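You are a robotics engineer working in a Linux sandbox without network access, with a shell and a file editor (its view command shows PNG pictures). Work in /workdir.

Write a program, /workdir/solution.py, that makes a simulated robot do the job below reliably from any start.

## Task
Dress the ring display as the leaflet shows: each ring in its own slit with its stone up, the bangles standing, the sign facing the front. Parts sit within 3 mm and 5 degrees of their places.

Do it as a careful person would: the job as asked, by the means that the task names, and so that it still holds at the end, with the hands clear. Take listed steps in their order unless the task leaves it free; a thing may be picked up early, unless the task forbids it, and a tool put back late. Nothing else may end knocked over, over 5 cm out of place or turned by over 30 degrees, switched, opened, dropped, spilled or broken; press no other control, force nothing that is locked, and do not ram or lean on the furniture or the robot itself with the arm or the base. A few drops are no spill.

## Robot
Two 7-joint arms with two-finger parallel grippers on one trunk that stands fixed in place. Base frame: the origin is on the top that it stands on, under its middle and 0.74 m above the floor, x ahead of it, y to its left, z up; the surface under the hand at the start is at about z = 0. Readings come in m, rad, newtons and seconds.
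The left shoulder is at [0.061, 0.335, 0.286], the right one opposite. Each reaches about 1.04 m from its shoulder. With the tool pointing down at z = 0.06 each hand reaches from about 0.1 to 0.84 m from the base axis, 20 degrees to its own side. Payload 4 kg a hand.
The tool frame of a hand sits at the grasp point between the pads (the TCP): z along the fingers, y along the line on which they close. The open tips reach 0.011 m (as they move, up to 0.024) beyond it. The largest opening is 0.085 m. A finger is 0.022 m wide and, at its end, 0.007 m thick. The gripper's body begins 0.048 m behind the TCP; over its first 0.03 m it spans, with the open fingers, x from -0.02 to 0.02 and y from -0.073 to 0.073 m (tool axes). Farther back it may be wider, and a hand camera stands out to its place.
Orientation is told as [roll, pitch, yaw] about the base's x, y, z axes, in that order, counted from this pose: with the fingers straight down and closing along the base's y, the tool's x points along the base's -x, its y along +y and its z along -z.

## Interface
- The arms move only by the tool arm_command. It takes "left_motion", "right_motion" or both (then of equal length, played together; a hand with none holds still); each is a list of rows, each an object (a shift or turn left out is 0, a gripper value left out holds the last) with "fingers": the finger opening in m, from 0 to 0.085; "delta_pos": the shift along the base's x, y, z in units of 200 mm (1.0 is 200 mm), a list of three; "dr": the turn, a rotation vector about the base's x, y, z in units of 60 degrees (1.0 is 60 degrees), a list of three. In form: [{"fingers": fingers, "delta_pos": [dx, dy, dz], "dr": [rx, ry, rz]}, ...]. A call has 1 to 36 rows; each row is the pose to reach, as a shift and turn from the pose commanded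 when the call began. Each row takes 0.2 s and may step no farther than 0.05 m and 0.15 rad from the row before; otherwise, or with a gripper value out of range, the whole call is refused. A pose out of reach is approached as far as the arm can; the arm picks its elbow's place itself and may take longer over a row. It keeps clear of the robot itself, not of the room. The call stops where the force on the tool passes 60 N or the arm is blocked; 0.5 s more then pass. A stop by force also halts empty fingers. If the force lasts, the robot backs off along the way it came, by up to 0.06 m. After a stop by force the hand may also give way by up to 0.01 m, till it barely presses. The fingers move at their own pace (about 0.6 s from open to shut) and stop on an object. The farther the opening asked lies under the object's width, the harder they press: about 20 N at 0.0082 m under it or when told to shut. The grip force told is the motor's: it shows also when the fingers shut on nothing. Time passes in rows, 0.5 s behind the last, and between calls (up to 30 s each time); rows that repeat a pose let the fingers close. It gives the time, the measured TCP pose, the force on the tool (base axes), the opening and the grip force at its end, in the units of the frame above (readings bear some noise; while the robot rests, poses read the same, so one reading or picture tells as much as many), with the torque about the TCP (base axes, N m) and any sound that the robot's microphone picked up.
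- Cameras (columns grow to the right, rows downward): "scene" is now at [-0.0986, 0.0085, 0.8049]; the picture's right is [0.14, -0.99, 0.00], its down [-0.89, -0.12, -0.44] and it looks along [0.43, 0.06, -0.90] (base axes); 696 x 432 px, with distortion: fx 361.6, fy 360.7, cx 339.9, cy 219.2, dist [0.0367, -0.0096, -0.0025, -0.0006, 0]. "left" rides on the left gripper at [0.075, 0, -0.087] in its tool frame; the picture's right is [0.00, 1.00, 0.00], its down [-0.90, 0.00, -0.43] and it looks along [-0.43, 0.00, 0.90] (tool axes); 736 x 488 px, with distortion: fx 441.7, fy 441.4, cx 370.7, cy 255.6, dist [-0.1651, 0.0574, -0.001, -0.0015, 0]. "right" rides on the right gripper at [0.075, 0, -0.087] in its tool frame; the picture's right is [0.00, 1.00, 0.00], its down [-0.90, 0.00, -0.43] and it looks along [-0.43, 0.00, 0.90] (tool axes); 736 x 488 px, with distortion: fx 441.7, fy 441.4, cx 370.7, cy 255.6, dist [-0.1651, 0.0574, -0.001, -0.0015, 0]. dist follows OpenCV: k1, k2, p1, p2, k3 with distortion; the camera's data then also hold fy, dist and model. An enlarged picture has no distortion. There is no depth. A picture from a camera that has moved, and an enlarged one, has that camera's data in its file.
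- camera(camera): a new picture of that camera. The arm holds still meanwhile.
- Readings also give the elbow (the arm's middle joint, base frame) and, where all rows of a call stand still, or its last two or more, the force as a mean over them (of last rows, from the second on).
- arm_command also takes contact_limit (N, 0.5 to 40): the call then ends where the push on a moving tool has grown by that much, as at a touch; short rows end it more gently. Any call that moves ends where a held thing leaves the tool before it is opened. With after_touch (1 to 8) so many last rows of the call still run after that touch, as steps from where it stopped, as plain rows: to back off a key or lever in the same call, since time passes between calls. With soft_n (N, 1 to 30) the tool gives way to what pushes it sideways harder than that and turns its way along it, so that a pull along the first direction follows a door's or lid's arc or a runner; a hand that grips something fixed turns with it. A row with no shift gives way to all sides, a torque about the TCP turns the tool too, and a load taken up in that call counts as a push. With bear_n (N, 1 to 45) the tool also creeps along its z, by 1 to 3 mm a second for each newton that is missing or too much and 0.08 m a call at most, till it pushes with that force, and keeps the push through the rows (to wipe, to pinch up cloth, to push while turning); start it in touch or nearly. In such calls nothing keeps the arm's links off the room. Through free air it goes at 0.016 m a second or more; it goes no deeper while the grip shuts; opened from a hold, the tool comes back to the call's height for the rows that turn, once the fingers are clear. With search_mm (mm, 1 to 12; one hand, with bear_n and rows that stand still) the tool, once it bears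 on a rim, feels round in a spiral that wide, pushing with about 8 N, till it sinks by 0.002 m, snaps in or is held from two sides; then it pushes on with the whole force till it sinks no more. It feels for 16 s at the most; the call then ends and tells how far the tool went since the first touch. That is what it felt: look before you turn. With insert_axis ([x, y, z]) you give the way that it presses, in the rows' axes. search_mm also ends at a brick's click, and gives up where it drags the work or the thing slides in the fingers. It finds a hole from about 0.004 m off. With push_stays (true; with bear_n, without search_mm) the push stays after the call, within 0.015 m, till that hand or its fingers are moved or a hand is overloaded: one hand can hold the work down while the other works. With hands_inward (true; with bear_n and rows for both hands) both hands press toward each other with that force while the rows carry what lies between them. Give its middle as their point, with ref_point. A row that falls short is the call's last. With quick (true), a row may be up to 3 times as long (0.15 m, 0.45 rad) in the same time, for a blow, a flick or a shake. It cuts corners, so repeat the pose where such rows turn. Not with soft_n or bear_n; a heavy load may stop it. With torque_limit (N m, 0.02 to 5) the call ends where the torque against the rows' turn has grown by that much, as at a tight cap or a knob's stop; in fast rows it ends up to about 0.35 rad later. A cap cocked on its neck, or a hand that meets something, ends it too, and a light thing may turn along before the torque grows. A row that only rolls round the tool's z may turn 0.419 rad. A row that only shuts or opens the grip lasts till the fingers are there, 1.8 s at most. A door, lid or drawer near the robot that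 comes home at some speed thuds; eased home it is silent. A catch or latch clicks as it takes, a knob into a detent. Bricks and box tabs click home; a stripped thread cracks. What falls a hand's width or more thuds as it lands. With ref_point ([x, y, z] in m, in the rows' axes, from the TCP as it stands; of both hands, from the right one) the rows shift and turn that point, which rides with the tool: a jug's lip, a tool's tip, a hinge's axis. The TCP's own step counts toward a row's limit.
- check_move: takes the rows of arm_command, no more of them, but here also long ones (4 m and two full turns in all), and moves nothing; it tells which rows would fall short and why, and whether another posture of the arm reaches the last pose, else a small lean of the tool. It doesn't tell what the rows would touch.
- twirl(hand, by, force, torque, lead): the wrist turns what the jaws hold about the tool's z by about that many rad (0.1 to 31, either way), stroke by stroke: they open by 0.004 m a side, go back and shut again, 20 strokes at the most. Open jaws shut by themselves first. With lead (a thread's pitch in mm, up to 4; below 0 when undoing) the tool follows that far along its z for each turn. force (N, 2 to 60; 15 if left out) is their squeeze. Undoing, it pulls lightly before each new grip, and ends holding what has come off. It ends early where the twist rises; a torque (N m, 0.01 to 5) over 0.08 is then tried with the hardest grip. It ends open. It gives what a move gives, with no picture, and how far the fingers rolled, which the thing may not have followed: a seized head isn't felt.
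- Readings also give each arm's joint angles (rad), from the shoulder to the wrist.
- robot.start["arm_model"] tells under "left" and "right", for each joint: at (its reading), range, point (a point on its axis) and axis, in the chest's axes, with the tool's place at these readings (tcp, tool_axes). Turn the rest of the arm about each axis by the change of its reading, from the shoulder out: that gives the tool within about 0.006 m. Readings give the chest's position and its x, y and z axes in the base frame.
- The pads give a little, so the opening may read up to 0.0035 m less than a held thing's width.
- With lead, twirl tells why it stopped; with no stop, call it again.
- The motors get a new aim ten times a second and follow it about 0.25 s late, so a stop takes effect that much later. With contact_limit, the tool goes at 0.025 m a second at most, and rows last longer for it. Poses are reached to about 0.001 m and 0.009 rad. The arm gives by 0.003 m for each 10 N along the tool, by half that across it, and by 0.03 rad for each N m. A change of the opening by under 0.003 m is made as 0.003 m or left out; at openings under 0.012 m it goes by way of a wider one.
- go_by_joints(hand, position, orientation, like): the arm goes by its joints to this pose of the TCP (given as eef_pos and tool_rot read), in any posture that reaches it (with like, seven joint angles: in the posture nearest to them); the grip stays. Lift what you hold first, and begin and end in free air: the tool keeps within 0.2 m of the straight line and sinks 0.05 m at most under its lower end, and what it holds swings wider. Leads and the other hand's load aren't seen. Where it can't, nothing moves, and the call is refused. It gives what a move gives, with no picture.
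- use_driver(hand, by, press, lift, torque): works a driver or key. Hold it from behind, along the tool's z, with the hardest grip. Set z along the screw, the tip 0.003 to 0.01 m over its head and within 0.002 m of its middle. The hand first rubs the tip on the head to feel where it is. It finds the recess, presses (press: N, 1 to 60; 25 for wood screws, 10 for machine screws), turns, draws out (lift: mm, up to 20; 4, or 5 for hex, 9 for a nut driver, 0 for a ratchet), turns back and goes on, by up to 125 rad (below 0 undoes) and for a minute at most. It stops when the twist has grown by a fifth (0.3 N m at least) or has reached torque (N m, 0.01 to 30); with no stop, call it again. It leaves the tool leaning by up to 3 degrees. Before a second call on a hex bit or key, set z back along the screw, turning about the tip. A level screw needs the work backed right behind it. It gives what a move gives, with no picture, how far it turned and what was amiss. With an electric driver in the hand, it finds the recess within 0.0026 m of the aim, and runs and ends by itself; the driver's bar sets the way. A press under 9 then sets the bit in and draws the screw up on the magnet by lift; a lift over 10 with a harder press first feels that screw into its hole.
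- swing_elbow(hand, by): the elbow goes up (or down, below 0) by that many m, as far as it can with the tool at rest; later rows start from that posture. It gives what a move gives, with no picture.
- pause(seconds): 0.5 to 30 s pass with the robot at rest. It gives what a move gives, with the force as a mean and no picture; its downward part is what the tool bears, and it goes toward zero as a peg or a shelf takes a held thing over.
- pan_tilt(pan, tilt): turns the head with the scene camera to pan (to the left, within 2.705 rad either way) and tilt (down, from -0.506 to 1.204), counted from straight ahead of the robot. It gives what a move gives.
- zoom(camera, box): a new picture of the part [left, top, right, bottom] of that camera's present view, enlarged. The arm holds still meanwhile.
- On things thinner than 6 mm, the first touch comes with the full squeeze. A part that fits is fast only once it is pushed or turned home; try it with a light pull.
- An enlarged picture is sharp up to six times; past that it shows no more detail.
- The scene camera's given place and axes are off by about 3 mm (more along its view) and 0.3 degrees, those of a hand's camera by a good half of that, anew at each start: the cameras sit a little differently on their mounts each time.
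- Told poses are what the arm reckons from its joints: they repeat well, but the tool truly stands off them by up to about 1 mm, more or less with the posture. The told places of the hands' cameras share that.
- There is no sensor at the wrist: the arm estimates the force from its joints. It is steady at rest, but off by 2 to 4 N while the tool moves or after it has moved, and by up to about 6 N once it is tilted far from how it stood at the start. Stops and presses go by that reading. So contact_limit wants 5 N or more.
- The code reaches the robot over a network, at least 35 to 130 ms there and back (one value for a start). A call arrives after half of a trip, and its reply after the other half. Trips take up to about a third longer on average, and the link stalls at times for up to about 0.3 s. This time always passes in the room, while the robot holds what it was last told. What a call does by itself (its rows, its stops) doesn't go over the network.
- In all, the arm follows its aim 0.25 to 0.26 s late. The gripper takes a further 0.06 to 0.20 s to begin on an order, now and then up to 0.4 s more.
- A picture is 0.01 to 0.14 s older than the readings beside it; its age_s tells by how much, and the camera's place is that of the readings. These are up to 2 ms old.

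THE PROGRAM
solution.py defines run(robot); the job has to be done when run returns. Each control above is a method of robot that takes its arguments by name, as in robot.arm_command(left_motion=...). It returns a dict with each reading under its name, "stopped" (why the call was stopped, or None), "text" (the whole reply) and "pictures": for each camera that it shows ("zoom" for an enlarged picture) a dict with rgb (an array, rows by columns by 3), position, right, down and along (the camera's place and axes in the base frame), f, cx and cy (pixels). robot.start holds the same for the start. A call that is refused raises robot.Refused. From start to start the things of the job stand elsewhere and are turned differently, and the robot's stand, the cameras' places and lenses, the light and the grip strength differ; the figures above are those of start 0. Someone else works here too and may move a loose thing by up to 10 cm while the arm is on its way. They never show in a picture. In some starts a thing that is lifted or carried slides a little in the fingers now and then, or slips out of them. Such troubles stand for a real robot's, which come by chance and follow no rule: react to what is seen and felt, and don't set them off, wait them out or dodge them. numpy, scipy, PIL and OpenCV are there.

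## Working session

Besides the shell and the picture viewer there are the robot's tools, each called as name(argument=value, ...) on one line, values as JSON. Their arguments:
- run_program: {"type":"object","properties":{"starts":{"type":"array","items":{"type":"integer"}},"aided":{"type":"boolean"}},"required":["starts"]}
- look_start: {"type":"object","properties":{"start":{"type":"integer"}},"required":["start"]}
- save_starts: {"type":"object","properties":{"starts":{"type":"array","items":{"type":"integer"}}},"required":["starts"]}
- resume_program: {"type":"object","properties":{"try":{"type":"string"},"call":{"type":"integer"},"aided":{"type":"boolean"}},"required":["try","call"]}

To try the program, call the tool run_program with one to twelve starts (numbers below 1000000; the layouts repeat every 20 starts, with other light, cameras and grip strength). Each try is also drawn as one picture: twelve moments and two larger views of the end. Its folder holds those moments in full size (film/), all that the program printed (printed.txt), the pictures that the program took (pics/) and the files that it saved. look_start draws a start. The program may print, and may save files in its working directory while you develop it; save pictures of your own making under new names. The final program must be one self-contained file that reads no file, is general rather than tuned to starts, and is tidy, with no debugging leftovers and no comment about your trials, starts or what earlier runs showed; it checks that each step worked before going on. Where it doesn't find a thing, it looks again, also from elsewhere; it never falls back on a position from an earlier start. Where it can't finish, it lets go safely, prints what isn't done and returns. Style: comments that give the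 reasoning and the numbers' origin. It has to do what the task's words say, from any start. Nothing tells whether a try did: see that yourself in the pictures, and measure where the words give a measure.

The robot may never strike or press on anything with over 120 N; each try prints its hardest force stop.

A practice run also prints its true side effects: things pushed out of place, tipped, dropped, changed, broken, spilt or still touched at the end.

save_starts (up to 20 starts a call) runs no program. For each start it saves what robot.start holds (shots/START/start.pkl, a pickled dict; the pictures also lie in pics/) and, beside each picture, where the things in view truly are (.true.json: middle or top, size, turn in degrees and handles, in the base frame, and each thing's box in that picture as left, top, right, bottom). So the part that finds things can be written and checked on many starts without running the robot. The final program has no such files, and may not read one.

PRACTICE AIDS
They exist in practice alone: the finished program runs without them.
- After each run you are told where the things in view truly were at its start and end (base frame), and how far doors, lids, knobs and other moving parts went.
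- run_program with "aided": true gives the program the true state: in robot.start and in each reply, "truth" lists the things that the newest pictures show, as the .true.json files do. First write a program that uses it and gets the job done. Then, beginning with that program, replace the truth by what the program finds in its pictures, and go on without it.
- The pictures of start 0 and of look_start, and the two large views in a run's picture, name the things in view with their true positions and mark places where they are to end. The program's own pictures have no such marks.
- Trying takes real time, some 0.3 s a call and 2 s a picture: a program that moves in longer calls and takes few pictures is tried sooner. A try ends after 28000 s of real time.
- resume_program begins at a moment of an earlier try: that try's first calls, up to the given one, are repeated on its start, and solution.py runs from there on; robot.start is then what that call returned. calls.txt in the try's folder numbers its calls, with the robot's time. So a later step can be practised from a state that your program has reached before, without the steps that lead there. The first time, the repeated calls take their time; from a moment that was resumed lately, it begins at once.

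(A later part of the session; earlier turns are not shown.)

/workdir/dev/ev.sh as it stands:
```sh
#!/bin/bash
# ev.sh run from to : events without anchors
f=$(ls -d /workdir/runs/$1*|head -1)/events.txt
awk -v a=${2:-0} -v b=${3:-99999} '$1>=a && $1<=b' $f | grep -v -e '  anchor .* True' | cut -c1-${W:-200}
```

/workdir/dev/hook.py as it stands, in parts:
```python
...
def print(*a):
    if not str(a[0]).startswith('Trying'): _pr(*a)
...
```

```bash
cd /workdir; W=230 dev/ev.sh 025_start46 100 260; echo; W=230 dev/ev.sh 025_start46 585 760
```

```text
 100  149.6   anchor left False q0.35 c0.03 s0.01 bias [2.9 3.1 0.3]
 100  149.6   see pad (291.6 369.9 14.2|9.8 2.9 161.6) *q0.75 c0.91 s0.41 m0.92  T [289 367  15] tilt 11
 104  152.5   see pad (291.6 369.8 14.1|9.8 2.9 161.5) *q0.71 c1.76 s0.71 m0.92  T [289 367  15] tilt 11
 106  156.9   grasp gap 39.4 err (-0.1 0.0 -0.8|-0.1 -0.0 0.1)
 108  159.5 PUT pad (291.1 370.4 57.9|9.8 3.1 161.3) left w39 c0.0 C3 tool (294.9 374.0 85.1|9.9 -8.8 159.3) -> (260.0 87.3 62.8|1.7 -12.9 -179.5) 
 115  166.6   load d (-0.3 0.1 0.3|0.3 0.1 0.2) *q0.57 c0.80 s0.21 / q0.58 c0.80 s0.22 off (0.2 0.6 27.7|0.3 -0.0 0.4)T [253  84  59] tilt 2
 115  166.6   host d (-0.5 -0.0 -0.0|-0.0 -0.0 0.0) q0.40 c0.16 s0.01
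 117  170.4   touch F [-1.1  0.8  1.7] off (0.6 1.0 16.7|-0.3 -0.2 -0.1)
 118  171.3 TROUBLE the pad did not go in
 118  171.3 PUT pad (255.9 86.1 56.9|1.4 -1.0 -179.3) left w39 c0.0 C3 tool (259.9 86.7 83.9|1.1 -13.1 -179.7) -> (259.2 87.1 62.5|1.3 -13.1 -179.5) 
 125  175.9   load d (-0.1 0.0 0.1|0.2 0.1 0.0) *q0.58 c0.79 s0.22 / q0.58 c0.80 s0.23 off (0.1 1.3 26.0|0.5 -0.0 0.3)T [253  83  57] tilt 2
 125  175.9   host d (-0.0 -0.0 -0.0|0.0 0.0 -0.1) q0.40 c0.17 s0.02
 127  179.4   touch F [-1.2  0.6  1.1] off (0.6 0.7 16.1|-0.1 -0.4 0.5)
 128  180.6 TROUBLE the pad did not go in
 128  180.6 PUT pad (254.6 85.6 57.7|1.6 -0.7 -179.2) left w39 c0.0 C4 tool (258.4 86.2 84.7|1.0 -13.0 -179.7) -> (259.1 87.0 62.3|1.1 -13.2 -179.6) 
 135  185.0   anchor left False q0.72 c0.08 s0.03 bias [2.8 3.  0.6]
 135  185.0   load d (0.2 -0.0 -0.1|-0.1 -0.2 -0.1) *q0.59 c0.80 s0.23 / q0.59 c0.80 s0.23 off (0.8 0.5 26.5|-0.1 -0.2 -0.2)T [252  84  58] tilt 2
 135  185.0   host d (0.1 0.0 0.0|-0.0 -0.0 0.1) q0.39 c0.17 s0.01
 137  188.6   touch F [0.  1.6 2. ] off (0.2 0.8 16.6|0.1 -0.2 0.1)
 138  189.6 TROUBLE the pad did not go in
 138  189.6 PUT pad (255.3 86.2 57.1|1.8 -1.1 -178.9) left w39 c0.0 C3 tool (259.4 87.0 84.1|1.3 -13.1 -179.3) -> (259.2 87.1 62.4|1.1 -13.0 -179.4) 
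 145  194.0   anchor left False q0.73 c0.08 s0.03 bias [2.8 3.  0.6]
 145  194.0   load d (-0.0 -0.0 0.0|-0.0 -0.0 0.0) *q0.58 c0.80 s0.22 / q0.58 c0.80 s0.22 off (0.5 0.6 26.5|0.2 -0.2 0.1)T [253  83  58] tilt 2
 145  194.0   host d (-0.2 0.2 0.0|0.0 0.0 -0.1) q0.37 c0.16 s0.01
 147  197.5   touch F [0.1 1.5 1. ] off (0.5 0.6 16.2|-0.1 0.1 0.1)
 148  198.7 TROUBLE the pad did not go in
 148  198.7 PUT pad (254.9 86.5 58.0|1.7 -0.8 -179.0) left w39 c0.0 C3 tool (258.8 87.2 85.0|1.2 -12.8 -179.3) -> (259.0 87.3 62.4|1.1 -12.9 -179.5) 
 148  198.7 SET DOWN
 151  205.2   touch F [-0.8  0.8  0.8] 
 151  205.2   release  F [-0.8  0.8  0.8]
 153  208.6   lose pad q0.58 c0.80 v0.77 / q0.37 c0.16 v0.78
 166  215.0 SURVEY (270.7 3.1 24.1|0.0 0.0 0.2) pad (218.5 253.4 18.0|0.2 -0.5 0.3)
 166  215.0 TAKE pad (218.5 253.4 18.0|0.2 -0.5 0.3) right w39 c0.0 C6 tool (218.3 253.3 42.8|-0.2 0.5 -179.7) -> (255.4 87.3 60.2|1.6 -0.9 -179.2) 
 172  230.7   anchor right False q0.69 c0.08 s0.03 bias [2.4 3.  0.2]
 172  230.7   see pad (219.6 253.5 17.6|0.1 0.3 0.2) q0.74 c0.84 s0.36 / *q0.73 c0.83 s0.36 m0.87  T [217 250  18] tilt 0
 176  233.8   see pad (219.4 253.6 17.5|0.1 0.2 0.3) q0.70 c1.68 s0.67 / *q0.70 c1.68 s0.67 m0.87  T [217 250  18] tilt 0
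 178  237.2   grasp gap 39.4 err (0.1 -0.3 -0.4|-0.1 -0.0 -0.0)
 180  239.6 PUT pad (219.4 253.2 53.4|-0.1 0.2 0.3) right w39 c0.0 C3 tool (219.6 253.3 78.6|0.1 -0.2 -179.7) -> (255.5 87.3 60.6|1.6 -0.9 -179.2) 
 187  244.9   load d (-0.2 0.0 0.0|-0.0 0.3 0.1) *q0.57 c0.80 s0.21 / q0.57 c0.80 s0.21 off (-0.3 -0.3 26.5|0.2 0.4 0.2)T [252  84  58] tilt 2
 187  244.9   host d (0.0 0.0 0.0|-0.0 0.0 0.0) q0.28 c0.17 s-0.01
 189  248.4   touch F [-0.7 -0.6  1.3] off (-0.2 0.0 16.6|0.2 -0.1 0.3)
 190  249.6 TROUBLE the pad did not go in
 190  249.6 PUT pad (254.7 86.3 56.8|-1.5 0.8 1.0) right w39 c0.0 C3 tool (255.2 86.9 82.0|1.4 -0.5 -179.1) -> (255.6 87.3 60.6|1.6 -0.6 -179.2) 
 197  254.1   load d (-0.0 0.0 -0.0|-0.0 0.1 0.0) *q0.57 c0.80 s0.21 / q0.57 c0.80 s0.21 off (-0.5 -0.6 26.5|0.1 -0.0 0.2)T [252  84  58] tilt 1
 197  254.1   host d (0.8 -0.0 0.0|0.0 0.0 -0.0) q0.36 c0.16 s0.00
 199  258.6   release off (0.2 0.3 6.3|0.3 -0.1 -0.3) F [-1.3 -0.7  3.8]
 203  263.5   host d (0.7 0.8 0.0|0.0 0.0 -0.6) q0.54 c0.43 s0.09
 203  263.5   see pad (256.2 86.6 32.6|-0.3 0.5 0.1) *q0.73 c0.81 s0.35 / q0.70 c0.82 s0.30 m0.86 off (-0.3 -0.9 1.7|1.4 -0.4 -0.1) T [254  83  33] tilt 0
 203  263.5 NO PLAN pad
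 212  271.1   see pad (256.0 86.2 32.7|-2.7 1.3 -0.6) *q0.65 c1.66 s0.58 / q0.63 c1.63 s0.50 m0.88 off (-0.5 -1.3 1.8|-1.1 0.4 -0.8) T [254  83  33] tilt 0
 212  271.1 TROUBLE no room for the fingers at the pad
 212  271.1 TAKE pad (256.0 86.2 32.7|-2.7 1.3 -0.6) right w39 c0.0 C12 tool (252.9 87.5 59.4|2.8 10.7 180.0) -> (253.1 88.2 62.1|1.6 11.1 -179.5) 
 217  277.1   see pad (256.1 86.3 32.8|-0.3 1.3 0.3) *q0.67 c0.73 s0.27 / q0.62 c0.73 s0.22 m0.86 off (-0.4 -1.1 1.8|1.3 0.4 0.1) T [254  83  33] tilt 0
 221  280.0   see pad (256.2 86.5 32.6|0.6 0.6 0.0) *q0.68 c1.52 s0.58 / q0.65 c1.52 s0.49 m0.86 off (-0.3 -1.0 1.6|2.2 -0.4 -0.2) T [254  83  33] tilt 0
 225  287.3 TROUBLE the fingers did not shut on the pad as they should
 225  287.3 TAKE pad (256.2 86.5 32.6|0.6 0.6 0.0) right w39 c0.0 C11 tool (256.4 86.2 57.4|0.6 0.6 0.0) -> (256.9 88.1 60.2|-1.6 0.9 0.2) 
 228  292.4   swing  [0.1802, -0.1239, 0.632]
 232  297.9   see pad (256.0 86.8 32.6|0.6 -0.8 -0.1) *q0.71 c0.76 s0.31 / q0.59 c0.75 s0.20 m0.92 off (-0.5 -0.7 1.7|2.2 -1.7 -0.3) T [254  83  33] tilt 0
 234  300.5   swing  [0.18, -0.1209, 0.6311]
 237  302.6   see pad (256.0 86.8 32.5|0.5 -0.5 -0.2) *q0.68 c1.56 s0.60 / q0.56 c1.56 s0.34 m0.91 off (-0.5 -0.6 1.6|2.1 -1.4 -0.5) T [254  83  33] tilt 0
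 241  308.7 TROUBLE the fingers did not shut on the pad as they should
 241  308.7 TAKE pad (256.0 86.8 32.5|0.5 -0.5 -0.2) left w39 c1.5 C15 tool (274.6 86.5 59.3|-0.5 -11.5 179.9) -> (275.6 88.2 61.7|1.7 -12.9 179.8) 
 251  327.1   see pad (255.1 86.0 31.1|-1.6 1.0 -0.4) q0.64 c0.81 s0.28 / *q0.66 c0.76 s0.25 m0.91 DONE off (-1.4 -1.5 0.1|0.1 0.1 -0.6) T [254  83  33] tilt 0
 251  327.1 TAKE pad (387.9 176.4 17.4|-0.6 0.5 169.7) left w39 c0.0 C3 tool (387.6 176.2 42.2|-0.6 0.5 169.7) -> (256.8 18.9 61.4|0.0 -0.0 -180.0) 
 256  331.2   see pad (388.6 176.6 17.7|0.2 -0.4 169.7) q0.76 c0.84 s0.39 / *q0.76 c0.84 s0.39 m0.85  T [386 173  18] tilt 0
 260  334.2   see pad (388.4 176.5 17.2|0.1 -0.3 169.6) q0.70 c1.68 s0.68 / *q0.70 c1.68 s0.68 m0.87  T [386 173  18] tilt 0

 591  733.2   load d (0.0 0.0 0.0|-0.0 0.0 -0.0)  off (0.1 -0.2 24.2|0.0 0.1 0.2)T [270 -68  89] tilt 1
 591  733.2   host d (-0.1 -0.0 0.0|0.0 -0.0 0.1) q0.46 c0.82 s0.13
 593  738.1   release off (-0.1 -0.7 -0.6|0.0 0.2 0.1) F [-1.2 -0.4  3.5]
 597  743.1   host d (0.2 0.0 0.0|0.0 0.0 0.1) q0.42 c0.84 s0.10
 597  743.1   see silver bangle (273.6 -65.5 63.2|-0.1 0.3 0.8) q0.43 c0.73 s0.10 / *q0.44 c0.74 s0.10 m0.90 DONE off (0.1 -0.6 -0.2|0.0 0.3 0.3) T [271 -68  64] tilt 0
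 597  743.1 TAKE sign (134.2 -251.5 5.1|146.6 -79.4 31.5) left w70 c3.0 C22 tool (126.1 -251.2 18.2|0.0 -15.0 178.0) -> (360.0 -54.5 120.4|0.4 41.9 90.6) HANDOVER (360.0 -99.3 152.6|41.8 3.8 -4.3)
 603  751.4   anchor left False q0.47 c0.06 s0.01 bias [2.8 3.  0.3]
 603  751.4   see sign (130.0 -251.2 3.9|151.0 -71.1 30.9) *q0.52 c0.49 s0.10 m0.80  T [386  40  47] tilt 6
 607  754.4   lose sign q0.52 c0.49 v0.68 / q0.36 c0.69 v0.72
 607  754.4 TROUBLE the sign is not where it was
 621  765.0   lose black ring q0.54 c0.65 v0.79 / q0.42 c0.66 v0.81
 621  765.0 SURVEY (270.7 3.1 24.1|0.0 0.0 0.2) black ring (222.7 19.4 42.8|-3.2 -0.1 -0.1); sign (132.7 -251.8 3.8|115.3 -83.7 64.2)
 621  765.0 TAKE black ring (222.7 19.4 42.8|-3.2 -0.1 -0.1) left w12 c0.0 C3 tool (217.7 21.4 77.4|3.2 0.1 179.9) -> (218.8 19.4 78.8|0.2 -0.3 -179.9) 
 627  782.5   see black ring (223.8 19.4 43.2|-3.7 -0.2 0.3) q0.48 c0.62 s0.10 / *q0.43 c0.68 s0.09 m0.49 DONE off (0.2 0.1 -0.1|-3.6 -0.4 0.2) T [221  16  46] tilt 4
 627  782.5 TAKE sign (132.7 -251.8 3.8|115.3 -83.7 64.2) left w70 c3.0 C25 tool (124.5 -251.7 18.2|0.0 -15.0 179.4) -> (364.8 -54.2 202.1|-19.2 36.4 59.6) HANDOVER (345.0 -96.4 235.0|-40.1 -6.6 172.2)
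 632  788.1   anchor left False q0.46 c0.06 s0.01 bias [2.9 2.9 0.5]
 632  788.1   see sign (130.6 -251.8 4.8|169.3 -76.6 11.1) *q0.53 c0.53 s0.11 / q0.46 c0.36 s0.06 m0.78  T [386  40  47] tilt 6
 636  791.0   lose sign q0.37 c0.66 v0.85 / q0.28 c0.58 v0.14
 636  791.0 TROUBLE the sign is not where it was
 650  800.3 SURVEY (270.7 3.1 24.1|0.0 0.0 0.2) sign None
 650  800.3 SEARCHED 131 -252 lost ['sign']
 656  817.3 SEARCHED 220 -270 lost ['sign']
 661  825.9 SEARCHED 220 -90 lost ['sign']
 663  832.0   swing  [0.1749, 0.1631, 0.655]
 671  846.6 SEARCHED 220 -450 lost ['sign']
 676  856.1 SEARCHED 400 -270 lost []
 676  856.1 NO PLAN sign
 685  867.5   see sign (379.5 -272.3 13.3|-165.2 -78.6 -14.9) *q0.47 c0.91 s0.15 / q0.35 c0.98 s0.03 m0.69  T [386  40  47] tilt 6
 685  867.5 TROUBLE no room for the fingers at the sign
 685  867.5 NO PLAN sign
 694  873.9   see sign (379.2 -271.2 13.1|-161.6 -78.6 -18.4) *q0.52 c0.80 s0.18 / q0.33 c0.98 s0.02 m0.63  T [386  40  47] tilt 6
 694  873.9 TROUBLE no room for the fingers at the sign
 694  873.9 NO PLAN sign
 703  880.3   see sign (379.3 -268.7 13.2|-163.9 -78.8 -15.8) *q0.53 c0.79 s0.18 / q0.33 c0.98 s0.02 m0.74  T [386  40  47] tilt 6
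 703  880.3 TROUBLE no room for the fingers at the sign
 703  880.3 NO PLAN sign
 712  886.6   see sign (378.5 -266.2 8.8|163.4 -79.3 17.1) *q0.53 c1.05 s0.23 / q0.35 c0.98 s0.04 m0.75  T [386  40  47] tilt 6
 712  886.6 TROUBLE no room for the fingers at the sign
 712  886.6 NO PLAN sign
 721  893.1   see sign (378.5 -267.2 9.3|159.1 -78.4 21.8) *q0.69 c0.44 s0.17 / q0.34 c0.98 s0.04 m0.60  T [386  40  47] tilt 6
 721  893.1 TROUBLE no room for the fingers at the sign
 721  893.1 NO PLAN sign
 730  899.6   see sign (378.8 -265.5 10.9|126.9 -75.3 55.1) *q0.50 c0.90 s0.17 / q0.35 c0.98 s0.04 m0.61  T [386  40  47] tilt 6
 730  899.6 TROUBLE no room for the fingers at the sign
 730  899.6 NO PLAN sign
 739  905.9   see sign (378.9 -265.6 11.0|124.9 -71.7 56.9) *q0.53 c0.83 s0.19 m0.78  T [386  40  47] tilt 6
 739  905.9 TROUBLE no room for the fingers at the sign
 739  905.9 NO PLAN sign
 748  912.1   see sign (378.8 -265.4 10.8|127.0 -72.5 54.6) *q0.45 c0.91 s0.14 m0.60  T [386  40  47] tilt 6
 748  912.1 TROUBLE no room for the fingers at the sign
 748  912.1 NO PLAN sign
 757  918.4   lose sign q0.51 c0.34 v0.83 / q0.36 c0.90 v0.00
 757  918.4 TROUBLE the sign is not where it was
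```

```bash
cd /workdir; W=250 dev/ev.sh 025_start46 0 100; echo; W=230 dev/ev.sh 025_start47 0 150; W=230 dev/ev.sh 025_start47 440 620 | awk '!s[$0]++'; cat dev/t38.py dev/t42.py dev/lib.py
```

```text
   6   12.6   swing  [0.1882, -0.352, 0.6859]
  21   24.8 SURVEY (270.7 3.1 24.1|0.0 0.0 0.2) frame (232.1 192.7 17.4|-0.8 -0.0 0.1); frame (436.2 312.9 15.4|1.2 -7.4 173.6); pad (290.1 369.1 15.1|10.2 4.4 161.4); pad (387.9 176.4 17.4|-0.6 0.5 169.7); orange ring (250.3 -181.9 25.6|-1.2 0.0 0.6
  28   57.0   calibrate left q0.84 c1.00 s0.54 [ 74.2  -0.  -87.8]
  38   73.4   calibrate right q0.80 c1.00 s0.50 [ 75.2   0.4 -88. ]
  38   73.4 TAKE frame (232.1 192.7 17.4|-0.8 -0.0 0.1) right w45 c0.0 C1 tool (232.1 193.0 38.5|0.8 0.0 -179.9) -> (256.4 86.1 49.7|0.0 -0.0 -179.8) 
  43   79.6   see frame (232.1 192.9 18.2|-0.5 -0.4 0.2) q0.67 c0.70 s0.26 / *q0.67 c0.70 s0.26 m0.88  T [230 190  19] tilt 0
  47   82.4   see frame (231.9 193.0 17.8|-0.6 -0.4 0.2) q0.59 c1.52 s0.44 / *q0.59 c1.51 s0.43 m0.88  T [230 190  19] tilt 0
  50   87.4   grasp gap 44.9 err (0.2 -0.9 -1.1|-0.1 0.0 0.1)
  52   89.8 PUT frame (231.5 193.8 54.0|-0.5 -0.4 0.1) right w45 c0.0 C0 tool (231.6 194.0 76.3|0.5 0.4 -179.9) -> (256.6 86.1 50.8|0.0 0.0 -179.8) 
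  59   94.9   load d (-0.2 0.0 0.1|0.2 0.2 0.3) *q0.44 c0.70 s0.10 / q0.42 c0.73 s0.09 off (0.3 0.2 17.2|0.1 0.3 0.3)T [254  83  46] tilt 1
  61   99.2   touch F [0.  0.5 0.9] off (0.1 0.4 0.7|0.1 -0.1 0.3)
  61   99.2   release off (0.1 0.4 0.7|0.1 -0.1 0.3) F [0.  0.5 0.9]
  65  103.7   see frame (255.6 86.4 27.4|-1.6 0.9 0.9) *q0.50 c0.71 s0.14 / q0.43 c0.81 s0.10 m0.87 DONE off (-0.8 0.3 -1.2|-1.6 0.9 0.7) T [254  83  30] tilt 0
  65  103.7 TAKE frame (436.2 312.9 15.4|1.2 -7.4 173.6) left w45 c0.0 C3 tool (438.9 313.0 36.3|1.2 -7.4 173.6) -> (256.6 19.1 49.7|0.0 -0.0 -179.8) 
  74  117.7   see frame (437.3 313.0 14.7|2.1 -6.6 173.2) *q0.71 c0.72 s0.30 m0.99  T [435 310  15] tilt 7
  78  120.5   see frame (436.9 313.4 13.8|1.1 -7.0 173.1) *q0.58 c1.52 s0.42 m0.99  T [435 310  15] tilt 7
  80  124.6   grasp gap 45.2 err (-0.3 -0.4 -0.4|0.1 0.1 0.1)
  82  127.2 PUT frame (436.8 313.5 60.3|1.0 -7.0 173.0) left w45 c0.0 C0 tool (439.1 313.6 81.7|1.0 -6.9 173.0) -> (256.3 19.1 50.1|-0.0 0.1 -179.8) 
  89  134.0   load d (0.1 0.0 0.6|-0.0 0.3 0.4) *q0.43 c0.69 s0.09 / q0.44 c0.70 s0.09 off (-0.3 0.5 18.1|0.1 0.3 0.3)T [254  15  47] tilt 0
  91  138.2   touch F [-0.6  0.7  1.8] off (-0.4 -0.2 0.2|0.2 0.1 -0.1)
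  91  138.2   release off (-0.4 -0.2 0.2|0.2 0.1 -0.1) F [-0.6  0.7  1.8]
  95  142.9   see frame (256.8 18.8 28.6|-0.0 0.0 0.0) q0.46 c0.80 s0.13 / *q0.45 c0.81 s0.12 m0.83 DONE off (0.2 -0.3 0.0|-0.0 0.0 -0.2) T [254  16  30] tilt 0
  95  142.9 TAKE pad (290.1 369.1 15.1|10.2 4.4 161.4) left w39 c0.0 C5 tool (293.2 373.0 41.5|10.2 -7.4 159.3) -> (259.9 87.3 62.0|1.7 -12.9 -179.5) 
 100  149.6   anchor left False q0.35 c0.03 s0.01 bias [2.9 3.1 0.3]
 100  149.6   see pad (291.6 369.9 14.2|9.8 2.9 161.6) *q0.75 c0.91 s0.41 m0.92  T [289 367  15] tilt 11

   6   12.4   swing  [0.209, -0.3219, 0.6789]
  20   23.6 SURVEY (268.5 2.7 24.1|0.0 0.0 0.1) frame (309.3 313.8 17.0|-0.1 -0.2 103.4); frame (230.2 192.4 17.4|-0.5 -0.1 0.1); pad (348.1 192.6 17.3|-0.1 -0.7 -0.1); pad (423.4 288.9 14.3|8.2 4.7 59.3); orange ring (248.0 -182.
  27   55.7   calibrate left q0.75 c1.00 s0.43 [ 76.8   1.4 -89.7]
  37   71.2   calibrate right q0.84 c1.00 s0.54 [ 76.2  -1.6 -87.6]
  37   71.2 TAKE frame (309.3 313.8 17.0|-0.1 -0.2 103.4) right w45 c0.0 C2 tool (310.0 310.8 40.0|0.1 12.2 -76.6) -> (251.4 85.6 51.5|0.0 12.0 -179.9) 
  40   77.1   swing  [0.2231, -0.1199, 0.612]
  44   81.3   anchor right False q0.29 c0.02 s0.01 bias [ 0.2  2.6 -0.5]
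  44   81.3   see frame (309.7 313.6 18.3|0.2 -0.7 103.4) q0.70 c0.60 s0.24 / *q0.67 c0.62 s0.22 m0.96  T [309 311  19] tilt 0
  46   83.6   swing  [0.2079, -0.042, 0.554]
  49   85.6   see frame (309.4 313.7 18.4|-0.2 -0.6 103.3) q0.65 c1.35 s0.47 / *q0.64 c1.36 s0.45 m0.96  T [309 311  19] tilt 0
  51   90.5   grasp gap 45.2 err (-0.4 0.3 -0.4|-0.0 -0.1 0.2)
  53   92.8 PUT frame (309.3 313.9 54.4|-0.1 -0.6 103.2) right w45 c0.0 C1 tool (310.1 310.3 77.6|0.1 12.5 -76.8) -> (251.0 85.6 51.8|-0.0 11.9 -179.9) 
  61  101.1   load d (-0.1 -0.0 0.1|0.3 0.3 0.2) *q0.41 c0.69 s0.08 / q0.41 c0.69 s0.08 / q0.41 c0.69 s0.07 off (0.5 -0.1 17.2|0.2 -0.1 0.5)T [254  83  46] tilt 0
  63  105.4   touch F [1.8 1.6 2.4] off (0.4 0.2 0.7|0.2 -0.2 -0.0)
  64  106.8 TROUBLE the frame did not go in
  64  106.8 PUT frame (254.5 85.9 45.8|-0.3 -0.1 0.1) right w45 c0.0 C1 tool (251.1 86.1 68.9|0.6 12.2 -180.0) -> (251.0 85.8 51.7|0.3 12.1 180.0) 
  66  108.4   swing  [0.0881, -0.0779, 0.6221]
  72  112.5   load d (-0.1 -0.0 -0.2|-0.0 0.3 0.0) *q0.38 c0.69 s0.05 / q0.38 c0.69 s0.05 / q0.38 c0.69 s0.05 off (0.4 0.1 16.4|0.1 0.3 -0.0)T [254  83  45] tilt 0
  74  116.7   touch F [1.  3.1 1.9] off (0.3 0.1 0.9|0.2 -0.0 -0.1)
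  74  116.7   release off (0.3 0.1 0.9|0.2 -0.0 -0.1) F [1.  3.1 1.9]
  78  121.0   see frame (254.7 85.5 28.7|0.0 0.0 0.2) q0.51 c0.75 s0.15 / *q0.49 c0.75 s0.14 m0.29 DONE off (0.3 -0.2 0.1|0.0 0.0 0.1) T [254  83  30] tilt 0
  78  121.0 TAKE frame (230.2 192.4 17.4|-0.5 -0.1 0.1) right w45 c0.0 C1 tool (230.1 192.6 38.6|0.5 0.1 -179.9) -> (254.5 18.7 49.7|0.0 -0.0 -179.9) 
  83  124.6   see frame (230.4 192.4 18.3|-0.6 -0.3 0.1) q0.71 c0.70 s0.29 / *q0.70 c0.70 s0.28 m0.90  T [230 190  19] tilt 0
  87  127.2   see frame (230.2 192.7 17.6|-0.0 -0.0 0.1) q0.60 c1.51 s0.46 / *q0.60 c1.48 s0.44 m0.90  T [230 190  19] tilt 0
  89  131.1   grasp gap 45.2 err (-0.2 -0.2 -0.2|0.0 -0.1 -0.3)
  91  133.4 PUT frame (230.5 193.3 53.7|-0.0 -0.0 0.4) right w45 c0.0 C0 tool (230.3 193.3 75.1|0.0 -0.1 -179.6) -> (254.3 18.7 50.0|-0.0 -0.1 -179.9) 
  98  139.1   load d (-0.1 0.0 0.2|-0.2 0.1 -0.2) *q0.49 c0.70 s0.13 / q0.48 c0.72 s0.12 off (0.4 -0.7 17.5|-0.2 0.0 -0.4)T [255  15  47] tilt 0
 100  143.2   touch F [0.4 1.2 2.8] off (0.0 0.2 0.4|-0.2 0.0 0.1)
 100  143.2   release off (0.0 0.2 0.4|-0.2 0.0 0.1) F [0.4 1.2 2.8]
 104  147.8   see frame (254.6 19.1 28.6|-0.0 0.0 0.1) q0.50 c0.80 s0.16 / *q0.50 c0.81 s0.16 m0.81 DONE off (0.1 0.4 0.0|-0.0 0.0 0.0) T [254  16  30] tilt 0
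 104  147.8 TAKE pad (348.1 192.6 17.3|-0.1 -0.7 -0.1) right w39 c0.0 C3 tool (347.7 192.7 42.2|0.1 0.7 179.9) -> (254.7 85.5 61.5|-0.0 -0.0 -179.8) 
 109  152.0   see pad (348.2 193.2 17.2|2.0 1.0 0.1) *q0.80 c0.90 s0.44 / q0.79 c0.84 s0.41 m0.85  T [348 190  18] tilt 0
 113  154.6   see pad (348.2 193.0 17.2|0.1 0.6 0.2) q0.76 c1.68 s0.77 / *q0.76 c1.68 s0.76 m0.85  T [348 190  18] tilt 0
 115  158.1   grasp gap 39.3 err (0.3 -0.0 0.3|0.3 -0.1 0.1)
 117  160.4 PUT pad (348.0 193.1 54.0|0.4 0.6 0.0) right w39 c0.0 C3 tool (348.6 193.0 78.5|-0.4 -0.7 -180.0) -> (255.1 85.5 61.3|-0.0 -0.1 -179.8) 
 124  165.2   load d (0.2 0.0 -0.0|-0.1 0.1 0.1) *q0.66 c0.79 s0.28 / q0.66 c0.79 s0.28 off (0.2 -0.1 26.7|-0.3 0.3 0.3)T [254  82  60] tilt 1
 124  165.2   host d (-0.1 0.0 -0.0|-0.0 0.0 -0.0) q0.49 c0.19 s0.03
 126  169.6   release off (-0.2 -0.2 4.4|-0.1 0.0 -0.0) F [-0.3  1.7  1.7]
 130  174.0   host d (0.8 -0.1 -0.0|0.0 0.0 -0.1) q0.57 c0.51 s0.14
 130  174.0   see pad (254.7 85.4 32.4|-0.0 0.2 0.1) q0.80 c0.82 s0.41 / *q0.81 c0.80 s0.40 m0.82 DONE off (-0.7 -0.1 0.2|-0.0 0.2 -0.0) T [254  83  33] tilt 0
 130  174.0 TAKE pad (423.4 288.9 14.3|8.2 4.7 59.3) left w39 c0.0 C5 tool (427.4 288.8 38.8|-8.2 -4.7 -120.7) -> (254.6 19.1 61.4|0.0 -0.0 -179.9) 
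 139  188.9   anchor left False q0.71 c0.06 s0.02 bias [ 0.7  3.2 -0.3]
 139  188.9   see pad (424.6 287.7 15.2|7.5 6.0 58.9) *q0.77 c0.89 s0.42 m0.97  T [423 286  16] tilt 10
 143  191.6   lose pad q0.77 c0.89 v0.74 / q0.40 c1.74 v0.74
 143  191.6 TROUBLE the pad is not where it was
 440  578.8   load d (0.0 -0.4 -0.4|0.2 0.2 0.2) *q0.36 c0.73 s0.04 / q0.36 c0.75 s0.05 off (1.3 0.3 21.1|0.2 0.2 0.4)T [283  16  67] tilt 1
 440  578.8   host d (0.1 0.1 0.0|-0.0 -0.0 0.0) q0.61 c0.71 s0.22
 442  583.3   release off (-0.1 0.0 0.7|0.2 -0.2 -0.2) F [-1.6  0.8 -0.3]
 446  587.6   host d (-0.2 -0.2 0.0|0.0 -0.0 -0.3) q0.62 c0.72 s0.23
 446  587.6   see blue ring (284.9 18.8 42.3|3.8 0.8 0.2) q0.57 c0.68 s0.18 / *q0.56 c0.70 s0.18 m0.72 DONE off (0.2 0.0 0.1|3.8 0.6 0.2) T [284  16  46] tilt 3
 446  587.6 TAKE block (319.9 -309.1 21.1|-0.4 -0.1 174.2) left w70 c1.0 C3 tool (320.0 -308.2 38.5|0.1 11.6 84.2) -> (254.6 -64.4 49.5|0.0 12.0 90.1) 
 448  589.9   swing  [0.2131, 0.203, 0.656]
 452  596.1   see block (320.1 -309.3 20.9|0.1 -0.3 174.2) q0.80 c0.80 s0.40 / *q0.77 c0.82 s0.38 m0.90  T [ 319 -312   22] tilt 0
 456  598.7   see block (320.3 -309.3 20.6|-0.1 0.0 174.0) q0.76 c1.68 s0.77 / *q0.76 c1.65 s0.74 m0.92  T [ 319 -312   22] tilt 0
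 458  603.4   grasp gap 70.0 err (0.1 -0.3 -0.1|0.1 0.1 -0.0)
 460  605.7 PUT block (319.9 -308.8 56.6|-0.2 0.1 174.0) left w70 c0.0 C1 tool (320.0 -308.0 74.1|-0.1 11.9 84.0) -> (254.6 -64.5 49.6|-0.0 12.1 90.1) 
 462  607.5   lose block q0.76 c1.68 v0.59 / q0.76 c1.65 v0.57
 462  607.5 TROUBLE the block slipped out of the fingers
 476  617.8 SURVEY (268.5 2.7 24.1|0.0 0.0 0.1) block (320.5 -309.8 20.6|-0.2 0.0 174.1); sign None
 476  617.8 TAKE block (320.5 -309.8 20.6|-0.2 0.0 174.1) left w70 c1.0 C5 tool (320.5 -308.9 38.0|-0.0 11.8 84.1) -> (254.6 -64.4 49.5|0.0 12.0 90.1) 
 482  639.2   see block (320.2 -310.0 21.1|0.8 -0.8 173.9) *q0.75 c0.91 s0.41 / q0.76 c0.83 s0.38 m0.96  T [ 319 -313   22] tilt 0
 486  641.8   see block (320.3 -310.1 20.9|0.2 -0.0 173.8) q0.75 c1.70 s0.77 / *q0.75 c1.65 s0.74 m0.96  T [ 319 -313   22] tilt 0
 488  646.4   grasp gap 70.0 err (-0.0 0.1 -0.9|-0.2 -0.2 -0.1)
 490  648.7 PUT block (320.0 -310.0 56.6|0.3 -0.2 173.9) left w68 c0.0 C1 tool (320.2 -308.8 74.9|0.2 12.1 84.0) -> (254.6 -64.2 50.4|0.0 11.8 90.1) 
 492  649.6   lose block q0.75 c1.70 v0.51 / q0.75 c1.65 v0.49
 492  649.6 TROUBLE the block slipped out of the fingers
 505  657.2 SURVEY (268.5 2.7 24.1|0.0 0.0 0.1) block (319.2 -307.9 22.0|-0.5 -0.1 174.2); sign None
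 505  657.2 TAKE block (319.2 -307.9 22.0|-0.5 -0.1 174.2) left w70 c1.0 C5 tool (319.3 -307.1 39.4|0.1 11.5 84.2) -> (254.6 -64.4 49.5|0.0 12.0 90.1) 
 511  675.7   see block (319.8 -308.7 21.0|0.3 -0.2 173.9) q0.76 c0.86 s0.40 / *q0.76 c0.81 s0.37 m0.90  T [ 319 -311   22] tilt 0
 515  678.5   see block (319.6 -308.8 21.1|0.3 -0.3 173.8) q0.71 c1.72 s0.70 / *q0.71 c1.65 s0.67 m0.90  T [ 319 -311   22] tilt 0
 517  683.1   grasp gap 70.0 err (-0.3 0.1 -0.7|-0.1 0.2 -0.0)
 519  685.4 PUT block (319.0 -308.4 57.2|0.3 -0.4 173.8) left w70 c0.0 C1 tool (319.2 -307.0 75.2|0.4 12.5 83.9) -> (254.6 -64.0 50.1|0.0 12.2 90.1) 
 526  691.9   load d (0.0 -0.4 -0.5|-0.4 0.5 -0.0) *q0.71 c0.80 s0.30 / q0.71 c0.80 s0.30 off (0.2 -0.5 16.9|-0.4 0.6 0.4)T [254 -68  50] tilt 1
 528  695.7   release off (-0.1 0.8 -0.2|0.1 0.1 -0.0) F [-2.   1.3  5.5]
 532  700.5   see block (254.8 -65.9 32.1|-0.1 -0.0 0.1) q0.76 c0.84 s0.39 / *q0.75 c0.86 s0.38 m0.82 DONE off (0.2 -0.6 -0.0|-0.1 -0.0 -0.0) T [254 -69  33] tilt 0
 532  700.5 TAKE gold bangle (369.6 -201.5 44.1|0.0 1.1 0.3) left w6 c0.0 C0 tool (370.3 -201.5 85.2|1.1 -0.0 90.3) -> (238.8 -65.9 104.5|-0.0 0.1 90.1) 
 534  702.5   swing  [0.2189, 0.174, 0.6429]
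 538  706.5   see gold bangle (369.9 -202.3 44.3|-0.0 0.1 -0.1) q0.65 c0.54 s0.19 / *q0.64 c0.55 s0.19 m0.68  T [ 369 -205   45] tilt 0
 542  708.9   see gold bangle (370.0 -202.3 44.0|-0.0 0.2 -0.1) q0.62 c1.27 s0.41 / *q0.62 c1.26 s0.40 m0.87  T [ 369 -205   45] tilt 0
 544  712.9   grasp gap 6.0 err (0.0 0.4 0.1|0.1 -0.0 0.2)
 546  715.2 PUT gold bangle (369.7 -201.9 74.5|0.1 0.2 -0.2) left w6 c0.0 C0 tool (369.8 -202.0 115.5|0.2 -0.1 89.8) -> (238.8 -65.9 104.4|-0.0 0.1 90.1) 
 553  721.2   load d (0.0 0.0 0.0|-0.0 0.0 -0.0)  off (-0.0 -0.7 24.5|-0.0 -0.1 0.2)T [238 -69  89] tilt 1
 553  721.2   host d (0.0 0.0 0.0|0.0 0.0 -0.0) q0.56 c0.82 s0.22
 555  726.3   touch F [-1.7 -1.6  1.5] off (0.4 -0.4 -0.1|-0.0 -0.1 0.2)
 555  726.3   release off (0.4 -0.4 -0.1|-0.0 -0.1 0.2) F [-1.7 -1.6  1.5]
 559  730.6   host d (0.1 -0.1 -0.0|-0.0 0.0 0.0) q0.62 c0.80 s0.25
 559  730.6   see gold bangle (239.1 -65.3 63.5|-0.1 0.1 0.2) q0.56 c0.75 s0.19 / *q0.56 c0.74 s0.19 m0.94 DONE off (0.2 0.7 0.2|0.0 0.1 0.1) T [238 -68  64] tilt 1
 559  730.6 TAKE silver bangle (331.8 -201.7 44.2|0.0 0.6 0.6) left w6 c0.0 C0 tool (332.2 -201.7 85.3|0.6 -0.0 90.6) -> (270.9 -65.9 104.5|-0.0 0.1 90.1) 
 564  734.9   see silver bangle (332.0 -202.4 44.3|-0.0 0.3 -0.0) q0.65 c0.56 s0.20 / *q0.67 c0.54 s0.20 m0.64  T [ 331 -205   45] tilt 0
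 568  737.4   see silver bangle (331.9 -202.4 44.3|-0.0 0.5 0.1) q0.61 c1.30 s0.41 / *q0.62 c1.26 s0.40 m0.89  T [ 331 -205   45] tilt 0
 570  741.5   grasp gap 6.0 err (-0.0 -0.2 -0.3|0.0 -0.2 -0.3)
 572  743.8 PUT silver bangle (332.0 -202.0 75.0|0.0 0.5 0.4) left w6 c0.0 C0 tool (332.4 -202.0 116.4|0.5 -0.2 90.4) -> (270.9 -65.8 104.8|-0.0 -0.2 90.1) 
 579  748.5   load d (0.0 -0.0 0.0|-0.0 0.0 -0.0)  off (0.2 -0.0 24.5|-0.0 0.0 -0.2)T [270 -69  89] tilt 1
 579  748.5   host d (-0.0 0.1 -0.0|0.0 -0.0 0.3) q0.52 c0.83 s0.18
 581  753.5   touch F [-0.2  0.9 -0.4] off (0.1 -0.5 0.1|0.0 0.0 0.0)
 581  753.5   release off (0.1 -0.5 0.1|0.0 0.0 0.0) F [-0.2  0.9 -0.4]
 585  757.6   host d (0.2 0.2 0.0|0.0 0.0 0.2) q0.53 c0.84 s0.19
 585  757.6   see silver bangle (271.1 -65.2 63.4|-0.1 -0.1 0.3) q0.44 c0.76 s0.10 / *q0.43 c0.74 s0.10 m0.92 DONE off (0.1 0.2 0.1|0.0 -0.1 -0.3) T [270 -69  64] tilt 1
 598  766.2 SURVEY (268.5 2.7 24.1|0.0 0.0 0.1) sign None
 604  782.8 SEARCHED 330 0 lost ['sign']
 609  791.5 SEARCHED 400 -90 lost []
 609  791.5 NO PLAN sign
 609  791.5 TROUBLE no room for the fingers at the sign
from lib import *
def pics(run,calls):
    f=open(glob.glob(f'/workdir/runs/{run}/log.pkl*')[0],'rb'); out={}; i=0
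    while i<=max(calls):
        n,k,r=pickle.load(f)
        if i in calls: out[i]=cv2.imdecode(list(r['pictures'].values())[0]['rgb'],1)[...,::-1]
        i+=1
    return [out[c] for c in calls]
if __name__=='__main__':
    ims=[];lab=[]
    for a in sys.argv[1:]:
        run,c=a.split(':'); c=[int(x) for x in c.split(',')]; ims+=pics(run,c); lab+=[f'{run} {x}' for x in c]
    s=1 if len(ims)<=4 else .7
    mont([cv2.resize(np.ascontiguousarray(i),None,fx=s,fy=s,interpolation=cv2.INTER_AREA) for i in ims],2 if len(ims)<=4 else 3,labels=lab)
from lib import *
# t42.py RUN endcall [names to lose]: replay the survey that ended at that call, from the saved state before it
def replay(run,end,lose=()):
    L=load(run); b,S=pickle.load(open(f'/workdir/runs/{run}/states.pkl','rb'))
    def robot(end):
        i=max(j for j in range(end+1) if L[j][0]=='pan_tilt'); q=[r for n,k,r in L[i+1:i+12] if n in('camera','zoom')]
        return types.SimpleNamespace(pan_tilt=lambda **k:0,camera=lambda **k:q.pop(0),zoom=lambda **k:q.pop(0))
    first=[j for j,x in enumerate(L) if x[0]=='pan_tilt'][0]
    T=Table(robot(first)); 
    if end>first+12:
        T.survey(); st=S[max(c for c in S if c<=end)]
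        for t,d in zip([T.stand,T.leaflet,T.basket]+T.parts,st['things']): vars(t).update(d)
        T.robot=robot(end)
    for p in T.parts:
        if p.name in lose: p.lose()
    return T
if __name__=='__main__':
    T=replay(sys.argv[1],int(sys.argv[2]),sys.argv[3:]); w=Table.weigh; log={}
    def weigh(self,part,*a,**k):
        r=w(self,part,*a,**k); log.setdefault(part,[]).append(r); return r
    Table.weigh=weigh; srch=Table.search
    def search(self,view,*a):
        global V; V=view; srch(self,view,*a)
    Table.search=search
    t=time.time(); T.survey(); print('t %.1f'%(time.time()-t))
    for p in T.parts:
        if len(log.get(p,[]))>(1 if int(sys.argv[2])>60 else 12) or p.pose is None:
            print(p.name,None if p.pose is None else show(p.pose))
            for e,f in sorted(log[p],key=lambda x:-x[0])[:6]: print('   %.2f q%.2f c%.2f v%.2f m%.2f'%(e,f.quality,f.coverage,f.variety,p.match(V,f.pose)),show(f.pose).round())
    cv2.imwrite('/workdir/v/a.png',draw(V,[(p.shape,p.pose) for p in T.parts if p.pose is not None],1))
import glob,pickle,time,sys,json,types
import numpy as np
SRC=''.join(open(f).read() for f in sorted(glob.glob('/workdir/src/[0-9]*.py')))
exec(compile(SRC,'src','exec'),globals())
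np.set_printoptions(precision=2,suppress=True,linewidth=180)
def draw(view,items,s=2,crop=None,blur=1,others=(),size=None):
    im=view.rgb[...,::-1].copy(); im[view.usable==0]=im[view.usable==0]//2+np.uint8([40,0,0])
    allu=[]
    marks=[]
    for shape,T in items:
        sg=Sighting(view,shape,T[None],others); sup=sg.measure(T[None],blur)[0][0]
        P,_=shape.outline(apply(inv(T),view.eye[None])[None]); u=view.project(apply(T,P[0])); allu.append(u)
        marks+=[(a,b) for a,b,c in zip(u,sup,sg.seen[0]) if c]
    x0=y0=0
    if crop:
        u=np.vstack(allu); c=(u.min(0)+u.max(0))/2; h=max((u.max(0)-u.min(0)).max()/2+crop,10); x0,y0=c-h; s=(size or 480)/(2*h)
        im=cv2.warpAffine(im,np.array([[s,0,(.5-x0)*s-.5],[0,s,(.5-y0)*s-.5]]),(size or 480,)*2,flags=cv2.INTER_CUBIC)
    else: im=cv2.resize(im,None,fx=s,fy=s,interpolation=cv2.INTER_CUBIC)
    for a,b in marks:
        cv2.circle(im,tuple(int(x) for x in ((a-(x0,y0)+.5)*s-.5)*16),20,(0,int(255*min(1,b*1.5)),int(255*min(1,2*(1-b)))),-1,16,4)
    return im
def mont(ims,cols,out='/workdir/v/a.png',labels=None):
    ims=list(ims); h=max(i.shape[0] for i in ims); w=max(i.shape[1] for i in ims)
    ims=[cv2.copyMakeBorder(i,0,h-i.shape[0],0,w-i.shape[1],0) for i in ims]
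    for i,l in zip(ims,labels or []): cv2.putText(i,str(l),(3,14),0,.5,(0,255,255),1)
    while len(ims)%cols: ims.append(ims[0]*0)
    cv2.imwrite(out,np.vstack([np.hstack(ims[i:i+cols]) for i in range(0,len(ims),cols)]))
def show(T): return np.r_[T[:3,3],rotvec(T)/DEG]
def load(run):
    f=open(glob.glob(f'/workdir/runs/{run}/log.pkl*')[0],'rb'); L=pickle.load(f)
    if isinstance(L,tuple):
        L=[L]
        try:
            while 1: L.append(pickle.load(f))
        except Exception: pass
    for n,k,r in L[1:]:
        if isinstance(r,dict):
            for p in r['pictures'].values(): p['rgb']=cv2.imdecode(p['rgb'],1)
    return L
def hand_views(L,fingers=False):
    rb=types.SimpleNamespace(start=L[0][2]); A={k:Arm(rb,k) for k in ('left','right')}; out=[]; N={}; done=set()
    for k,a in A.items():
        n=a.mount.copy(); n[:3,3]=(75,0,-87.4); N[k]=(n,(a.pose@a.mount-a.pose@n)[:3,3])
    for i,(n,k,r) in enumerate(L):
        if n in('arm_command','pause') and isinstance(r,dict):
            for a in A.values(): a.read(r)
        if n=='camera' and k['camera']!='scene':
            a=A[k['camera']]; p=r['pictures'][a.side]
            if L[i-1][0]!='pause': a.pose=nudged(told_camera(p),-N[a.side][1])@inv(N[a.side][0])
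            if a.side not in done and a.gap>80 and a.calibrate(p): done.add(a.side)
            v=a.view(p,fingers); v.tool=a.pose; v.gap=a.gap; v.i=i; v.truth=r.get('truth'); v.side=a.side; out.append(v)
    return out
def old_views(run='004_start0',fingers=False):
    C=np.load('/workdir/dev/cam4.npy'); C=pose(C[:3]*1000,C[3:]); out=[]
    for p in pickle.load(open(f'/workdir/runs/{run}/log.pkl','rb')):
        v=View.of(p,nudged(told_camera(p),(1.33,-.3,-.05))@C); T=pose(p['tcp']*1000); T[:3,:3]=p['R']; v.tool=T; v.gap=p['gap']*1000; v.truth=p.get('truth')
        if not fingers:
            for b in finger_boxes(v.gap): v.blank(apply(T,corners(b)),2)
        out.append(v)
    return out
SH={24:(0,-100,0),25:(0,0,0),29:(-50,-100,0),31:(0,50,0),34:(0,0,0),38:(0,0,0)}
def mosaic(s,grain=.7):
    L=load(f'010_start{s}'); Zs=[r['pictures']['zoom'] for n,k,r in L if n=='zoom']
    return overhead([View.of(z) for z in Zs[1:]],(50,-650,550,520),20,grain),View.of(Zs[0]),View.of([r['pictures']['scene'] for n,k,r in L if n=='camera'][0] if 0 else [r['pictures']['scene'] for n,k,r in L if n=='camera' and k['camera']=='scene'][0])
Ob=lambda shape,T:types.SimpleNamespace(shape=shape,pose=T)
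def plane(view,T,lo,hi,s,grid):
    a,b=np.meshgrid(np.arange(lo[0],hi[0],s),np.arange(hi[1],lo[1],-s))
    u=view.project(apply(T,np.stack([a,b,0*a],-1).reshape(-1,3))).reshape(a.shape+(2,)).astype(np.float32)
    im=cv2.remap(view.rgb,u,None,cv2.INTER_CUBIC)[...,::-1].copy()
    for x in np.arange(np.ceil(lo[0]/grid)*grid,hi[0],grid): c=int(round((x-lo[0])/s)); im[::6,min(c,im.shape[1]-1)]=(0,255,0); cv2.putText(im,'%.0f'%x,(c,10),0,.35,(0,0,255))
    for x in np.arange(np.ceil(lo[1]/grid)*grid,hi[1],grid): c=int(round((hi[1]-x)/s)); im[min(c,im.shape[0]-1),::6]=(0,255,0); cv2.putText(im,'%.0f'%x,(0,c),0,.35,(0,0,255))
    return im
def tune(make,p0,groups,blurs=(3,1.8,1,1),sig=3.,others=None):
    """groups: [views, pose, shift slack, turn slack]; joint GN over params and poses; make(p,g)->Shape"""
    names=list(p0); p=np.array([p0[k] for k in names],float); G=[list(g) for g in groups]; T0=[g[1].copy() for g in G]; n=len(p)
    for blur in blurs:
        for it in range(4):
            N=n+6*len(G); H=np.zeros((N,N)); b=np.zeros(N); H[:n,:n]+=np.eye(n)/sig**2; q=[]
            for gi,g in enumerate(G):
                mk=lambda p:make(types.SimpleNamespace(**dict(zip(names,p))),g); sh=mk(p); alt=[mk(p+1e-4*np.eye(n)[j]) for j in range(n)]; T=g[1]
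                ix=np.r_[np.arange(n),n+6*gi+np.arange(6)]; sl=np.r_[np.broadcast_to(g[2],3),np.broadcast_to(g[3],3)]
                d=inv(T0[gi])@T; H[ix[n:],ix[n:]]+=1/sl**2; b[ix[n:]]-=np.r_[d[:3,3],rotvec(d)]/sl**2
                for v in g[0]:
                    sg=Sighting(v,sh,T[None],others(g) if others else ()); s,w,J=[x[0] for x in sg.measure(T[None],blur)]; e=apply(inv(T),v.eye[None])[None]; P=sh.outline(e)[0][0]
                    Jp=np.stack([((a.outline(e)[0][0]-P)/1e-4*J[:,:3]).sum(1) if len(a.points)==len(P) else 0*s for a in alt],1); J=np.hstack([Jp,J]); W=s*4/blur**2
                    H[np.ix_(ix,ix)]+=J.T@(J*W[:,None]); b[ix]+=J.T@(W*w); q.append(s.sum()/max(sg.seen.sum(),1))
            st=np.linalg.solve(H,b); p+=st[:n]
            for gi,g in enumerate(G): g[1]=g[1]@pose(st[n+6*gi:][:3],st[n+6*gi:][3:6])
    sd=np.sqrt(np.diag(inv(H)))
    print(' '.join('%s=%.2f(%.2f)'%(k,x,e) for k,x,e in zip(names,p,sd)),'| q %.2f'%np.mean(q))
    return types.SimpleNamespace(**dict(zip(names,p))),[g[1] for g in G]
```

```bash
cd /workdir/dev; grep -m1 SURVEY ../runs/025_start47/events.txt | tr ';' '\n' | tail -1; python3 t42.py 025_start46 21 | tail -8;  cp ../v/a.png ../v/b.png; python3 t42.py 025_start47 20 | tail -8; python3 - <<'E'
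import cv2,numpy as np
a=cv2.imread('../v/a.png');b=cv2.imread('../v/b.png');print(a.shape)
cv2.imwrite('../v/a.png',np.vstack([cv2.resize(x,None,fx=.8,fy=.8,interpolation=cv2.INTER_AREA) for x in (b,a)]))
E
```

```text
 sign None
   0.24 q0.32 c0.88 v0.67 m0.94 [ 298. -321.   20.   -1.    2.   21.]
sign [ 134.17 -251.51    5.05  132.66    3.98  113.46]
   0.31 q0.48 c0.56 v0.58 m0.84 [ 134. -252.    5.  133.    4.  113.]
   0.29 q0.46 c0.56 v0.62 m0.83 [ 134. -253.    0.  128.    3.  121.]
   0.28 q0.45 c0.56 v0.60 m0.81 [ 132.  257.    3. -129.    4. -119.]
   0.26 q0.43 c0.56 v0.67 m0.81 [ 128.  254.   12. -124.    1. -129.]
   0.24 q0.39 c0.60 v0.84 m0.79 [106. 498.  12. -22. -62. -50.]
   0.22 q0.35 c0.60 v0.02 m0.88 [211. 399.  31. -27. -73. -31.]
   0.23 q0.30 c0.91 v0.72 m1.00 [ 293. -304.   27.   -5.   -1.  175.]
sign None
   0.24 q0.38 c0.74 v0.87 m0.82 [ 127. -249.   12.   -1.   88.   -1.]
   0.24 q0.40 c0.60 v0.80 m0.80 [107. 498.  12. -22. -65. -54.]
   0.24 q0.38 c0.78 v0.86 m0.82 [126. 254.  12.   1.  89.   2.]
   0.23 q0.37 c0.60 v0.02 m0.91 [218. 409.  13. -32. -72. -27.]
   0.23 q0.39 c0.40 v0.96 m0.78 [413. 111.  43.   4. -69.   0.]
   0.21 q0.27 c0.49 v0.26 m0.91 [ 223.  392.    0. -124.    4. -124.]
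(742, 1742, 3)
```

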